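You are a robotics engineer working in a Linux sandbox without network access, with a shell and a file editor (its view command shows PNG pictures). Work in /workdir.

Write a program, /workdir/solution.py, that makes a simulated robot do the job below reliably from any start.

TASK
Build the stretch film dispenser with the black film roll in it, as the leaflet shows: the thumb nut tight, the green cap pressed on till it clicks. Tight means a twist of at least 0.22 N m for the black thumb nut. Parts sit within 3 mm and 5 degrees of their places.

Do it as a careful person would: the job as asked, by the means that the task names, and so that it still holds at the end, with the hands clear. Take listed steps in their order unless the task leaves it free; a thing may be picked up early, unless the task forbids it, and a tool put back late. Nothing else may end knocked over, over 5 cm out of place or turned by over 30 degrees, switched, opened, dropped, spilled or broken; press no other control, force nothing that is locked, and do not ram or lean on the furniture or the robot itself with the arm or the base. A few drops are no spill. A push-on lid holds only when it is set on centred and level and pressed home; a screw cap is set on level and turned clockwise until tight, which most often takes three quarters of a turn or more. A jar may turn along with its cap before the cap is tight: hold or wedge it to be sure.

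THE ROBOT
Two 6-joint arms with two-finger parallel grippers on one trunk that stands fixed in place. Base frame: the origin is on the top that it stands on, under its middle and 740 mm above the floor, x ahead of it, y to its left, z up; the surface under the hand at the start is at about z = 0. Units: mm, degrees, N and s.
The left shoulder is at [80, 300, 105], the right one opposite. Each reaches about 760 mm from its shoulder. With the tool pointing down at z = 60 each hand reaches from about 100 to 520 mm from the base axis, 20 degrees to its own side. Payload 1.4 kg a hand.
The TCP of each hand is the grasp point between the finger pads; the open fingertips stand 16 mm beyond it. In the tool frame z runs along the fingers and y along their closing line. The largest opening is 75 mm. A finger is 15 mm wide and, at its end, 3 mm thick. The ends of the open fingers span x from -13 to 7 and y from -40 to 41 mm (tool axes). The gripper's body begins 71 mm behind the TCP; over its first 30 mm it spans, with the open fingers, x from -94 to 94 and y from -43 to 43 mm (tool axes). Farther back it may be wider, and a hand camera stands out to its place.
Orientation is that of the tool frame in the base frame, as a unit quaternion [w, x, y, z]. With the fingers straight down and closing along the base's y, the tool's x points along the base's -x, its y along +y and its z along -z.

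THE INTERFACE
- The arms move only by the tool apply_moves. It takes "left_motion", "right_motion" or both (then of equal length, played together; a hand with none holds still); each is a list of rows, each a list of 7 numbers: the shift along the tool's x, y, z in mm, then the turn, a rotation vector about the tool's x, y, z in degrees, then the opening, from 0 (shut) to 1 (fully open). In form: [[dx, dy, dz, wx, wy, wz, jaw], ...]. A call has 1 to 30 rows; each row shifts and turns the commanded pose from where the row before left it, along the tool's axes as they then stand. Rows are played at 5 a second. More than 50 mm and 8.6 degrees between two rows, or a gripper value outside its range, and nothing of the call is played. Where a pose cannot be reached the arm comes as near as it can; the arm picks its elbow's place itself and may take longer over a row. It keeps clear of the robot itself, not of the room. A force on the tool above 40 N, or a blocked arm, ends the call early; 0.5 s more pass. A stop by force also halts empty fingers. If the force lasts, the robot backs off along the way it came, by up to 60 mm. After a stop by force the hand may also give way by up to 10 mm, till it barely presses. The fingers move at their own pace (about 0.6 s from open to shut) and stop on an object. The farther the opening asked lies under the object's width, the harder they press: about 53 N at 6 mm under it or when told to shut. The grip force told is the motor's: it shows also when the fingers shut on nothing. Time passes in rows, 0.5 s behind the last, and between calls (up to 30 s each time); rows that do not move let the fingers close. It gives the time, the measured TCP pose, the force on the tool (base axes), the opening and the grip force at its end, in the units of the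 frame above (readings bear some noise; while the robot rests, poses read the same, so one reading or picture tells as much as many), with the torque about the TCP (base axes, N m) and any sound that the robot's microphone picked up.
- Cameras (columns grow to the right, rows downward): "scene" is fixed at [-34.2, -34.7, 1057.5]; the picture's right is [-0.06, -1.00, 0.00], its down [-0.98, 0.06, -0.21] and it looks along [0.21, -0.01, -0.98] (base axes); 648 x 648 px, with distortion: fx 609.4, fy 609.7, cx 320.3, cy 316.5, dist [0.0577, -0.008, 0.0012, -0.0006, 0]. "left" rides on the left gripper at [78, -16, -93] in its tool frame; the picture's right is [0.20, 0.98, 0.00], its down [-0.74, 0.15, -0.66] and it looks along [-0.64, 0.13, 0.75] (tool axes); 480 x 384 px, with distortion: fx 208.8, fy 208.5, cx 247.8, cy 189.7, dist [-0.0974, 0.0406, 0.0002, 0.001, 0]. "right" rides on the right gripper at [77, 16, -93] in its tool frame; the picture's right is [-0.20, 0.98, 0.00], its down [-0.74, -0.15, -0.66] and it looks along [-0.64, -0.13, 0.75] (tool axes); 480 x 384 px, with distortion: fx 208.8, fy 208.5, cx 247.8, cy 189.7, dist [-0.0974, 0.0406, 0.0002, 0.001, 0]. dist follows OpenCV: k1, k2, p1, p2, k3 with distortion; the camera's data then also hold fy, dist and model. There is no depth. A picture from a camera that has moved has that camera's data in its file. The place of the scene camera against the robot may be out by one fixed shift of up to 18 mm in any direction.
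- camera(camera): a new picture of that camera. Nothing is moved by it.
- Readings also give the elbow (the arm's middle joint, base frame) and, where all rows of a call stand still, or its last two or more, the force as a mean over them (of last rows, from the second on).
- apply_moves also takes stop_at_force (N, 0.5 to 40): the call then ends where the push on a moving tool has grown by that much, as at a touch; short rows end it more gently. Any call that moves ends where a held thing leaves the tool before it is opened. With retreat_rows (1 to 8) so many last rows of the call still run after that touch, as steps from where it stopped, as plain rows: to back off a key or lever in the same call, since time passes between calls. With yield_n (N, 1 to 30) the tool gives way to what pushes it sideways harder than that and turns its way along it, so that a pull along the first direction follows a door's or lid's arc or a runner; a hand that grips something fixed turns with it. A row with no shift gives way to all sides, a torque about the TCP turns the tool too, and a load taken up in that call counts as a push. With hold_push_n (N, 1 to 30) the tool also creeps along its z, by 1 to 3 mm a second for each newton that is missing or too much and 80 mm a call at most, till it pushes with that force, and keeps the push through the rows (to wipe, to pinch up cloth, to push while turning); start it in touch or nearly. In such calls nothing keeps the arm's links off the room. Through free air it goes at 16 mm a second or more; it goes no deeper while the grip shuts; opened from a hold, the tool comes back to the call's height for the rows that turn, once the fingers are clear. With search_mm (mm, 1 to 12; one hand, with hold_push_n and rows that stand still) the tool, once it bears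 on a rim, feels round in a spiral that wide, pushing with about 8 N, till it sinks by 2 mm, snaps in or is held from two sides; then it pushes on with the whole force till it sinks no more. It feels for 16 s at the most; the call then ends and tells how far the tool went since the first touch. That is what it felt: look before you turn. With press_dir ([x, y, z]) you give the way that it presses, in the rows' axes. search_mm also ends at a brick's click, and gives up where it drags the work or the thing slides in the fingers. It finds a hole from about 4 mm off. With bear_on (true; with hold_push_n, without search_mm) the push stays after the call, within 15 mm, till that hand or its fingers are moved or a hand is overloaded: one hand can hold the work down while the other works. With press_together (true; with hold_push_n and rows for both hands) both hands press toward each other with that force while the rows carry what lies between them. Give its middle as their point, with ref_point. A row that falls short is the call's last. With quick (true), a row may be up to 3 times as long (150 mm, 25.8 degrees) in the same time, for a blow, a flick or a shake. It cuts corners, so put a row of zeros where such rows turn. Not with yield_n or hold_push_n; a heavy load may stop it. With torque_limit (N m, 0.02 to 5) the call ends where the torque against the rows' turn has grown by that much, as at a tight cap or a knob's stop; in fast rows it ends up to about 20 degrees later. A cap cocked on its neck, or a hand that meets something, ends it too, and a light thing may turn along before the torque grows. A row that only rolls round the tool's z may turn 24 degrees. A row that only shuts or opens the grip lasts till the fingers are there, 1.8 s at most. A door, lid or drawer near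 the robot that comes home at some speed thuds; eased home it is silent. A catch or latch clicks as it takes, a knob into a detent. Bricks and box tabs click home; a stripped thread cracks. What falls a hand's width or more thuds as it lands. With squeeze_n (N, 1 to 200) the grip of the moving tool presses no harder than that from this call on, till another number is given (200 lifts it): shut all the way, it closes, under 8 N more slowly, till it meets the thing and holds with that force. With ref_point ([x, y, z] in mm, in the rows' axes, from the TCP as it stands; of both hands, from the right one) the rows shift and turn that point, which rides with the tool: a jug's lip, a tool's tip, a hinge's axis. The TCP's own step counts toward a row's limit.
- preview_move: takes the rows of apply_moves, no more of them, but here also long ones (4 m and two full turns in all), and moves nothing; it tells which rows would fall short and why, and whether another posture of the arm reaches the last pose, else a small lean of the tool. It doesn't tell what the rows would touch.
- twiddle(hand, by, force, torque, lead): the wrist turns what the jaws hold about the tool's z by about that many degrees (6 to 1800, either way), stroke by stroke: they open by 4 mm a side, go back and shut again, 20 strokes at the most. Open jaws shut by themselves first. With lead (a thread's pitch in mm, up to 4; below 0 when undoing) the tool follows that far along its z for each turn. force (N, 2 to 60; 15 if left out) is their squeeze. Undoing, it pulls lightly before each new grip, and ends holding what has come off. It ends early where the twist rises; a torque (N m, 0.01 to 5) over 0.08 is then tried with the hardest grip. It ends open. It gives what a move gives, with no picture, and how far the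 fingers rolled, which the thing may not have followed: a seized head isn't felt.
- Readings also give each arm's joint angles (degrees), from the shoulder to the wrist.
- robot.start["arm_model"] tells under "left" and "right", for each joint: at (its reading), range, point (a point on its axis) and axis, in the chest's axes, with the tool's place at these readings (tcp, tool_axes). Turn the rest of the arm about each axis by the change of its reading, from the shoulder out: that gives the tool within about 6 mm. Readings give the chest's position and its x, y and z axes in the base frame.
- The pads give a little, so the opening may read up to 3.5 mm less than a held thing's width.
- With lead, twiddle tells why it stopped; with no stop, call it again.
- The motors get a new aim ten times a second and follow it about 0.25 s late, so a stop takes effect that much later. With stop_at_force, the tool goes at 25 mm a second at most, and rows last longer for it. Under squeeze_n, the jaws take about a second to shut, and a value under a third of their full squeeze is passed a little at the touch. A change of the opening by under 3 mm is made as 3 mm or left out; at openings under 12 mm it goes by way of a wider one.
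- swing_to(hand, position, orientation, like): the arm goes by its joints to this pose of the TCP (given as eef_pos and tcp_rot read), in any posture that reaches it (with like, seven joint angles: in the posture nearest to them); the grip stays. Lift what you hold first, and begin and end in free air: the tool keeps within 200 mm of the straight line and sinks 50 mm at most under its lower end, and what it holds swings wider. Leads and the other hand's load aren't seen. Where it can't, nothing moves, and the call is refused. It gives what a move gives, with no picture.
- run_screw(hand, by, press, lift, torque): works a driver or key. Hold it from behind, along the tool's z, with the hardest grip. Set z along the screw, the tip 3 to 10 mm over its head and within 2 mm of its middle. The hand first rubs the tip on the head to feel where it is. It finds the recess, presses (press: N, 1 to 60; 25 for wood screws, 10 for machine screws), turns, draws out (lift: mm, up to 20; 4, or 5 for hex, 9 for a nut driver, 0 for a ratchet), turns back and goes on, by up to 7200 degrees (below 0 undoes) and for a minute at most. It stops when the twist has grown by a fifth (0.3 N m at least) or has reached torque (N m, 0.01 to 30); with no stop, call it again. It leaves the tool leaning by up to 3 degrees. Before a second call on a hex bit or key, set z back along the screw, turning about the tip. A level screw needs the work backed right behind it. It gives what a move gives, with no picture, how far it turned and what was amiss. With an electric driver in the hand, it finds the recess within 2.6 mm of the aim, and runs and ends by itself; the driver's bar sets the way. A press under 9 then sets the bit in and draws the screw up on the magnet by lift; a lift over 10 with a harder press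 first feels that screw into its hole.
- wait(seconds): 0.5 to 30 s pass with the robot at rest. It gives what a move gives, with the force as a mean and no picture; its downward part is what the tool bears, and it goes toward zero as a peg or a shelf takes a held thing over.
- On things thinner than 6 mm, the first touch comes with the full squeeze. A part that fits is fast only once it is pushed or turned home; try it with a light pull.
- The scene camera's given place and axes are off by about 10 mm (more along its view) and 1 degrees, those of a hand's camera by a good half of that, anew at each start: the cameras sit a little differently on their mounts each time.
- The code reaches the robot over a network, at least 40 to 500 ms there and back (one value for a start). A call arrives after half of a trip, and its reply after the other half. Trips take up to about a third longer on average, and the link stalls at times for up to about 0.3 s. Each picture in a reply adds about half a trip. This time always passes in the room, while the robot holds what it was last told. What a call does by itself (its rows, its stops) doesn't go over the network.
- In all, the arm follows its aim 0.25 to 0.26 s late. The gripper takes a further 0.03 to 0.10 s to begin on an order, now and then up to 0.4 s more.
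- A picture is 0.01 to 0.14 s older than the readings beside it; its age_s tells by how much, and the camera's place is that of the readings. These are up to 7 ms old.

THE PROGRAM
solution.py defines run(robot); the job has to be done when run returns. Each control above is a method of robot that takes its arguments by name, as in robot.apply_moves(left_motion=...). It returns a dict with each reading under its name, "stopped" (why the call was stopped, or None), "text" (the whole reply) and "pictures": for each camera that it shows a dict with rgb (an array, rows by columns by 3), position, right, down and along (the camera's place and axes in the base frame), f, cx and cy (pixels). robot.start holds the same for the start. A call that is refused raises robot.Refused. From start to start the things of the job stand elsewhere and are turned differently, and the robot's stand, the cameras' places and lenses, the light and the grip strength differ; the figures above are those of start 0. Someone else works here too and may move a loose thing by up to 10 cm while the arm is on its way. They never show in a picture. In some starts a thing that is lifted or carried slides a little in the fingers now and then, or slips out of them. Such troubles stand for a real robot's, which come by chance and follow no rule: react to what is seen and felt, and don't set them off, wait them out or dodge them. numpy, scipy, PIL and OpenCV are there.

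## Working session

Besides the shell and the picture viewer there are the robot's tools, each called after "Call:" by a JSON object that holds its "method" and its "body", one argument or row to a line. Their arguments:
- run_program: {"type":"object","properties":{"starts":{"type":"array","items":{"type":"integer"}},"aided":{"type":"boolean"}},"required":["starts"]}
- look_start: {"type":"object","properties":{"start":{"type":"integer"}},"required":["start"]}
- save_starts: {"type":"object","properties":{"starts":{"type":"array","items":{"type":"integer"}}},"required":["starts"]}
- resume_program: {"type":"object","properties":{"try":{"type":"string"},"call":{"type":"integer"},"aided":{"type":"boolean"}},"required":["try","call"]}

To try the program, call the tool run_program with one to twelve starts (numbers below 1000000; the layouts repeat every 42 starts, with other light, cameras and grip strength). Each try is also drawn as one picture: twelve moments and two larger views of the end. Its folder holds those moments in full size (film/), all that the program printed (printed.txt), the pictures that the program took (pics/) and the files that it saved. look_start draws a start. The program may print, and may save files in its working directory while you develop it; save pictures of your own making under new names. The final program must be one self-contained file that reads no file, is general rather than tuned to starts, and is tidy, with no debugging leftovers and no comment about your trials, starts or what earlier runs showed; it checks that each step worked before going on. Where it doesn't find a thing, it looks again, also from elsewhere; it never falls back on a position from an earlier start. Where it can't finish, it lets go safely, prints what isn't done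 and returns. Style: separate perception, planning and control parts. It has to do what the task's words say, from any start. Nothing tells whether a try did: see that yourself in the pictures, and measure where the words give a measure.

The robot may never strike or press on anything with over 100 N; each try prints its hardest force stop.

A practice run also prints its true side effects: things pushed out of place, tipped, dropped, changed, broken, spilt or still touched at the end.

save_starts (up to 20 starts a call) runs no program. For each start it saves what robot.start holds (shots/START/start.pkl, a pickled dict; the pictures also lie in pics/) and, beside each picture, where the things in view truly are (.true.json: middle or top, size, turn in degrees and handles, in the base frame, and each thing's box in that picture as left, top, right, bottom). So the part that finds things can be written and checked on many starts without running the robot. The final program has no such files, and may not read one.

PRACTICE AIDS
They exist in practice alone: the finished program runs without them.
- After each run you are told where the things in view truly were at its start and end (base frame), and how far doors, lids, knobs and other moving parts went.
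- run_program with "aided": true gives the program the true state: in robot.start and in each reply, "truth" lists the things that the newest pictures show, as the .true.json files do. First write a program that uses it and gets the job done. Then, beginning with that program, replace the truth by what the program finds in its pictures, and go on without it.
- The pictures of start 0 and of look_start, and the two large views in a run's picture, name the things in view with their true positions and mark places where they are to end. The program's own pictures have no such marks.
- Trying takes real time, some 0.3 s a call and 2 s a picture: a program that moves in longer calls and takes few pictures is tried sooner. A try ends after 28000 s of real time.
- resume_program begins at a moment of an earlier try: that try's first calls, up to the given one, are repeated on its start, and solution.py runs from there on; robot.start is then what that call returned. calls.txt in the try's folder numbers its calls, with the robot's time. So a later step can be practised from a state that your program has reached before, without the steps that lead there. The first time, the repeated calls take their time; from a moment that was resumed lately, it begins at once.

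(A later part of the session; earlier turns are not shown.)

Call:
{"method": "run_program", "body": {
  "starts": [573911,168442],
  "aided": false
}}

```text
start 573911: the program ran to its end; ended at 1280 s after 645 calls; force stops 0; side effects: none; picture: runs/060_start573911/film.png
truly, at the start (base frame, mm): cork brake disc middle [341.0, 189.0, 5.0], turned -151.0 degrees; yellow core plug middle [454.0, 95.0, 14.0], turned -22.0 degrees; black film roll middle [169.0, -33.0, 53.0], turned -23.0 degrees; red core plug middle [430.0, -21.0, 18.0], turned 86.0 degrees; white guide roller middle [388.0, -245.0, 69.0], turned -90.0 degrees; bridge bar middle [329.0, -195.0, 23.0], turned -92.0 degrees; brass collar middle [289.0, -310.0, 6.0], turned 156.0 degrees; black thumb nut middle [265.0, -140.0, 18.0], turned 120.0 degrees; green end cap middle [476.0, -264.0, 9.0], turned -32.0 degrees; amber shade middle [395.0, 290.0, 43.0], turned 90.0 degrees; amber shade middle [445.0, 370.0, 43.0], turned 90.0 degrees; amber shade middle [345.0, 370.0, 43.0], turned 90.0 degrees; silver knob middle [260.0, 370.0, 9.0], turned 90.0 degrees; brass sleeve middle [435.0, 485.0, 15.0], turned 90.0 degrees; brass sleeve middle [435.0, 570.0, 15.0], turned 90.0 degrees; table lamp base middle [310.0, 570.0, 41.0], turned -90.0 degrees
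truly, at the end (base frame, mm): cork brake disc middle [305.0, 58.0, 23.0], turned 138.0 degrees; yellow core plug middle [305.0, 57.0, 42.0], turned -47.0 degrees; black film roll middle [305.0, 57.0, 90.0], turned 12.0 degrees; red core plug middle [305.0, 58.0, 143.0], turned 103.0 degrees; white guide roller middle [305.0, -28.0, 99.0], turned -54.0 degrees; bridge bar middle [305.0, 16.0, 166.0], turned -90.0 degrees; brass collar middle [305.0, 58.0, 177.0], turned -113.0 degrees; black thumb nut middle [305.0, 58.0, 193.0], turned 96.0 degrees; green end cap middle [305.0, -27.0, 180.0], turned 18.0 degrees; amber shade middle [345.0, 370.0, 43.0], turned 90.0 degrees; silver knob middle [260.0, 370.0, 9.0], turned 90.0 degrees; amber shade middle [395.0, 290.0, 43.0], turned 90.0 degrees; silver knob middle [280.0, 300.0, 9.0], turned 90.0 degrees; amber shade middle [445.0, 370.0, 43.0], turned 90.0 degrees; table lamp base middle [310.0, 570.0, 41.0], turned -90.0 degrees; blue plug middle [367.0, -595.0, 7.0], turned -90.0 degrees
The dispenser is built.

start 168442: the program ran to its end; ended at 1360 s after 758 calls; force stops 0; side effects: none; picture: runs/060_start168442/film.png
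truly, at the start (base frame, mm): cork brake disc middle [142.0, -128.0, 5.0], turned 151.0 degrees; yellow core plug middle [153.0, 33.0, 14.0], turned -21.0 degrees; black film roll middle [345.0, 203.0, 53.0], turned 92.0 degrees; red core plug middle [190.0, 252.0, 18.0], turned 103.0 degrees; white guide roller middle [388.0, -245.0, 69.0], turned -90.0 degrees; bridge bar middle [330.0, -200.0, 23.0], turned -90.0 degrees; brass collar middle [341.0, -360.0, 6.0], turned 78.0 degrees; black thumb nut middle [165.0, -242.0, 10.0], turned -172.0 degrees; green end cap middle [480.0, -41.0, 9.0], turned 40.0 degrees; amber shade middle [395.0, 290.0, 43.0], turned 90.0 degrees; amber shade middle [445.0, 370.0, 43.0], turned 90.0 degrees; amber shade middle [345.0, 370.0, 43.0], turned 90.0 degrees; silver knob middle [280.0, 300.0, 9.0], turned 90.0 degrees; brass sleeve middle [435.0, 485.0, 15.0], turned 90.0 degrees; brass sleeve middle [435.0, 570.0, 15.0], turned 90.0 degrees; table lamp base middle [310.0, 570.0, 41.0], turned -90.0 degrees
truly, at the end (base frame, mm): cork brake disc middle [305.0, 57.0, 23.0], turned -175.0 degrees; yellow core plug middle [305.0, 57.0, 42.0], turned -58.0 degrees; black film roll middle [306.0, 57.0, 90.0], turned 53.0 degrees; red core plug middle [305.0, 57.0, 143.0], turned 49.0 degrees; white guide roller middle [305.0, -28.0, 99.0], turned -54.0 degrees; bridge bar middle [305.0, 16.0, 166.0], turned -90.0 degrees; brass collar middle [305.0, 58.0, 177.0], turned 145.0 degrees; black thumb nut middle [305.0, 57.0, 193.0], turned -130.0 degrees; green end cap middle [305.0, -28.0, 180.0], turned 7.0 degrees; amber shade middle [345.0, 370.0, 43.0], turned 90.0 degrees; silver knob middle [260.0, 370.0, 9.0], turned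 90.0 degrees; silver knob middle [280.0, 300.0, 9.0], turned 90.0 degrees; amber shade middle [395.0, 290.0, 43.0], turned 90.0 degrees; amber shade middle [445.0, 370.0, 43.0], turned 90.0 degrees; table lamp base middle [310.0, 570.0, 41.0], turned -90.0 degrees; blue plug middle [367.0, -595.0, 7.0], turned -90.0 degrees
The dispenser is built.
```

View /workdir/runs/060_start573911/film.png

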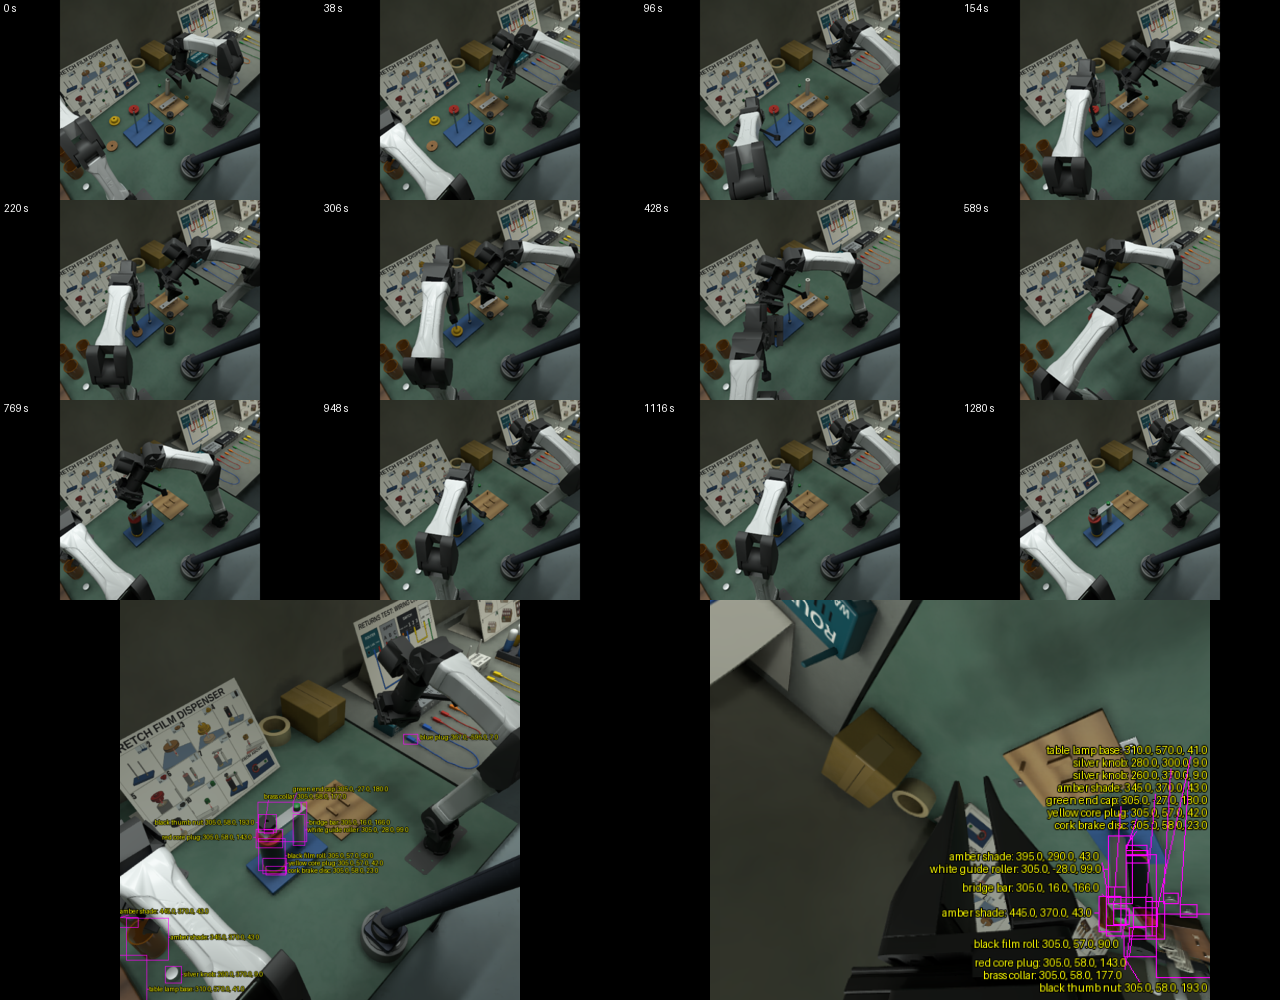

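View /workdir/runs/060_start168442/film.png

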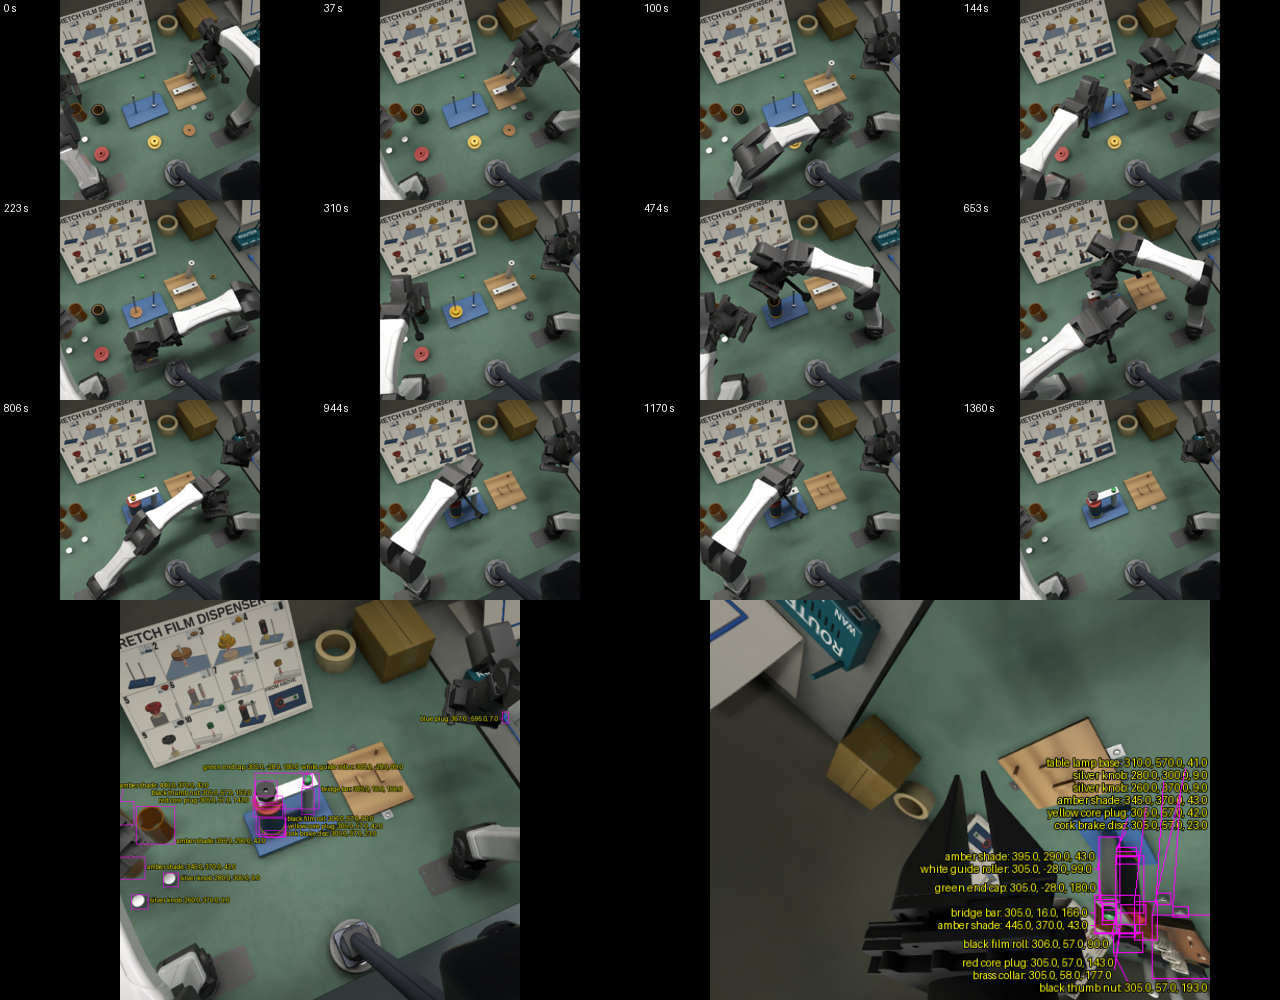

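```bash
cd /workdir; md5sum solution.py; for r in runs/060_*; do echo "== $r"; ls $r; cat $r/printed.txt; grep -iE "click|thud|crack|twist|torque" $r/calls.txt | cut -c1-260 | tail -12; done
```

```text
4e6d17e657c192600c850889f69ac106  solution.py
== runs/060_start168442
calls.txt
film
film.png
pics
printed.txt
solution.py
The dispenser is built.
== runs/060_start573911
calls.txt
film
film.png
pics
printed.txt
solution.py
The dispenser is built.
```

```bash
cd /workdir; for r in runs/060_*; do echo "== $r"; grep -n twiddle $r/calls.txt | cut -c1-200 | tail -6; tail -3 $r/calls.txt | cut -c1-200; done; grep -nE "click|twiddle|TIGHT|torque|is built" solution.py
```

```text
== runs/060_start168442
756 1354.6 s apply_moves
757 1356.3 s apply_moves
758 1360.2 s apply_moves
== runs/060_start573911
643 1274.1 s apply_moves
644 1275.8 s apply_moves
645 1279.8 s apply_moves
2130:            stop = rig.move(side, *arc, start=start, torque_limit=self.TWIST)
2131:            stops = stops + 1 if stop and "torque" in stop else 0
2142:        """Presses the cap with shut fingertips till it clicks."""
2163:            raise Setback(f"the {part.name} has not clicked")
2222:        print("The dispenser is built.")
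```

```bash
cd /workdir; sed -n 2085,2223p solution.py; grep -n "TWIST" solution.py
```

```text
                self.bench.mounted[part] = twist([*part.seat[:2], frame[2, 3], 0, 0, bearing(frame[:, 0])])
        return part in self.bench.mounted

    def check_seat(self, part, *cameras):
        self.rig.calibration.loosen(BASE, (1.5, 1.5, 0.7))
        if not self.seated(part, [self.look(name) for name in cameras]):
            raise Setback(f"the {part.name} is not on its seat")

    def mount(self, part):
        if part in self.bench.mounted:
            return
        for _ in range(4):
            spots = self.take(part)
            if spots is None:
                break
            self.set_down(spots)
        else:
            raise Setback(f"no grasp of the {part.name} leads to its seat")
        self.put_on()
        self.check_seat(part, *self.eyes)

    def grip_point(self, part):
        return carry(self.bench.base @ self.bench.mounted[part], part.hold * UP)

    def tighten(self, part):
        """Turns the nut stroke by stroke, till it is home and withstands the twist two times running."""
        rig, gap, stops = self.rig, release_gap(part) + 4, 0
        strokes = {side: self.planner.stroke(side, part, self.grip_point(part), gap) for side in SIDES}
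        side = min(SIDES, key=lambda side: strokes[side][0])
        _, tilt, headings = strokes[side]
        if tilt is None or len(headings) < 3:
            raise Setback(f"no room to turn the {part.name}")
        self.park(other_side(side))
        rig.set_gap(side, gap)
        self.travel(side, raised(pinching(self.grip_point(part), headings[0], tilt), 25))
        self.check_seat(part, side)
        rig.settle(side, raised(pinching(self.grip_point(part), headings[0], tilt), 20), tolerance=1.5)
        for _ in range(int(3600 / (headings[0] - headings[-1]))):
            rig.settle(side, pinching(self.grip_point(part), headings[0], tilt))
            rig.set_gap(side, 0)
            if abs(rig.gap(side) - part.width + 1.5) > 4.5:
                raise Setback(f"the {part.name} is not in the fingers")
            start = rig.tool(side)
            point = carry(start, PAD)
            arc = [raised(turned_about(start, point, (heading - headings[0]) * UP), -1.5) for heading in headings]
            stop = rig.move(side, *arc, start=start, torque_limit=self.TWIST)
            stops = stops + 1 if stop and "torque" in stop else 0
            rig.set_gap(side, gap)
            reached = int(np.abs(wrapped(headings + 90 - bearing(rig.tool(side)[:, 1]))).argmin())
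            rig.go(side, *[pinching(self.grip_point(part), heading, tilt) for heading in headings[reached::-1]])
            self.check_seat(part, side)
            if stops >= 2 and self.bench.mounted[part][2, 3] < NUT_HOME + 4.5:
                self.rise(side)
                return
        raise Setback(f"the {part.name} does not get tight")

    def press(self, part):
        """Presses the cap with shut fingertips till it clicks."""
        if self.rig.heard("snap"):
            return
        rig, top = self.rig, carry(self.bench.base @ self.bench.mounted[part], part.body.height * UP)
        side = min(SIDES, key=lambda side: self.planner.pressing(side, part, top)[0])
        self.park(other_side(side))
        rig.set_gap(side, 0)
        self.travel(side, raised(self.planner.pressing(side, part, top)[1], 20))
        self.check_seat(part, side)
        top = carry(self.bench.base @ self.bench.mounted[part], part.body.height * UP)
        touch = self.planner.pressing(side, part, top)[1]
        aim = raised(touch, 12)
        rig.settle(side, aim, FINGERTIP.mean(0), tries=6)
        for depth in range(6, 73, 6):
            rig.push(side, raised(touch, -depth), stride=1, start=aim)
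            aim = raised(touch, -depth)
            if rig.heard("snap") or rig.tool(side)[2, 3] < touch[2, 3] - 8:
                break
        rig.push(side, raised(touch, 20), stride=8, start=aim)
        self.rise(side)
        if not rig.heard("snap"):
            raise Setback(f"the {part.name} has not clicked")

    def free_hands(self):
        """Sets down what is held, opens the fingers and parks both hands."""
        if self.load:
            try:
                self.check_grip()
                self.rise(self.load.side)
                self.park(other_side(self.load.side))
                self.set_down(self.planner.free_spots(self.load.part))
            except Setback:
                self.load = None
        for side in SIDES:
            self.rig.set_gap(side, max(self.rig.opening[side], min(FULL_GAP, round(self.rig.gap(side) + 14))))
        for _ in range(3):
            with suppress(Setback):
                self.park_both()
                break

    def view_seat(self, side, part):
        lookout = self.planner.lookout(side, carry(self.bench.base, part.seat), [], 0, part)
        if lookout is not None:
            self.travel(side, lookout)
        view = self.look(side)
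        self.park(side)
        return view

    def recover(self, part):
        """Frees the hands and finds out anew where everything is."""
        self.free_hands()
        views = self.survey()
        if part in self.tried:
            self.seated(part, [self.view_seat(side, part) for side in SIDES])
        self.bench.find_parts(views)

    def attempt(self, part):
        """Does a part's step of the leaflet, recovering from setbacks, and tells whether that worked."""
        finish = {NUT: self.tighten, CAP: self.press}.get(part.body)
        for number in range(self.ATTEMPTS):
            self.risk_limit = max(2, number) * Planner.TOUCH
            try:
                if number or not self.surveys:
                    self.recover(part)
                self.mount(part)
                if finish:
                    finish(part)
                return True
            except (Setback, np.linalg.LinAlgError) as setback:
                print(f"Setback: {setback}")
        return False


def run(robot):
    builder = Builder(robot)
    for number, part in enumerate(PARTS):
        if not builder.attempt(part):
            print("Not done:", ", ".join(part.name for part in PARTS[number:]))
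            break
    else:
        print("The dispenser is built.")
    builder.free_hands()
1965:    TWIST = 0.45
2130:            stop = rig.move(side, *arc, start=start, torque_limit=self.TWIST)
```

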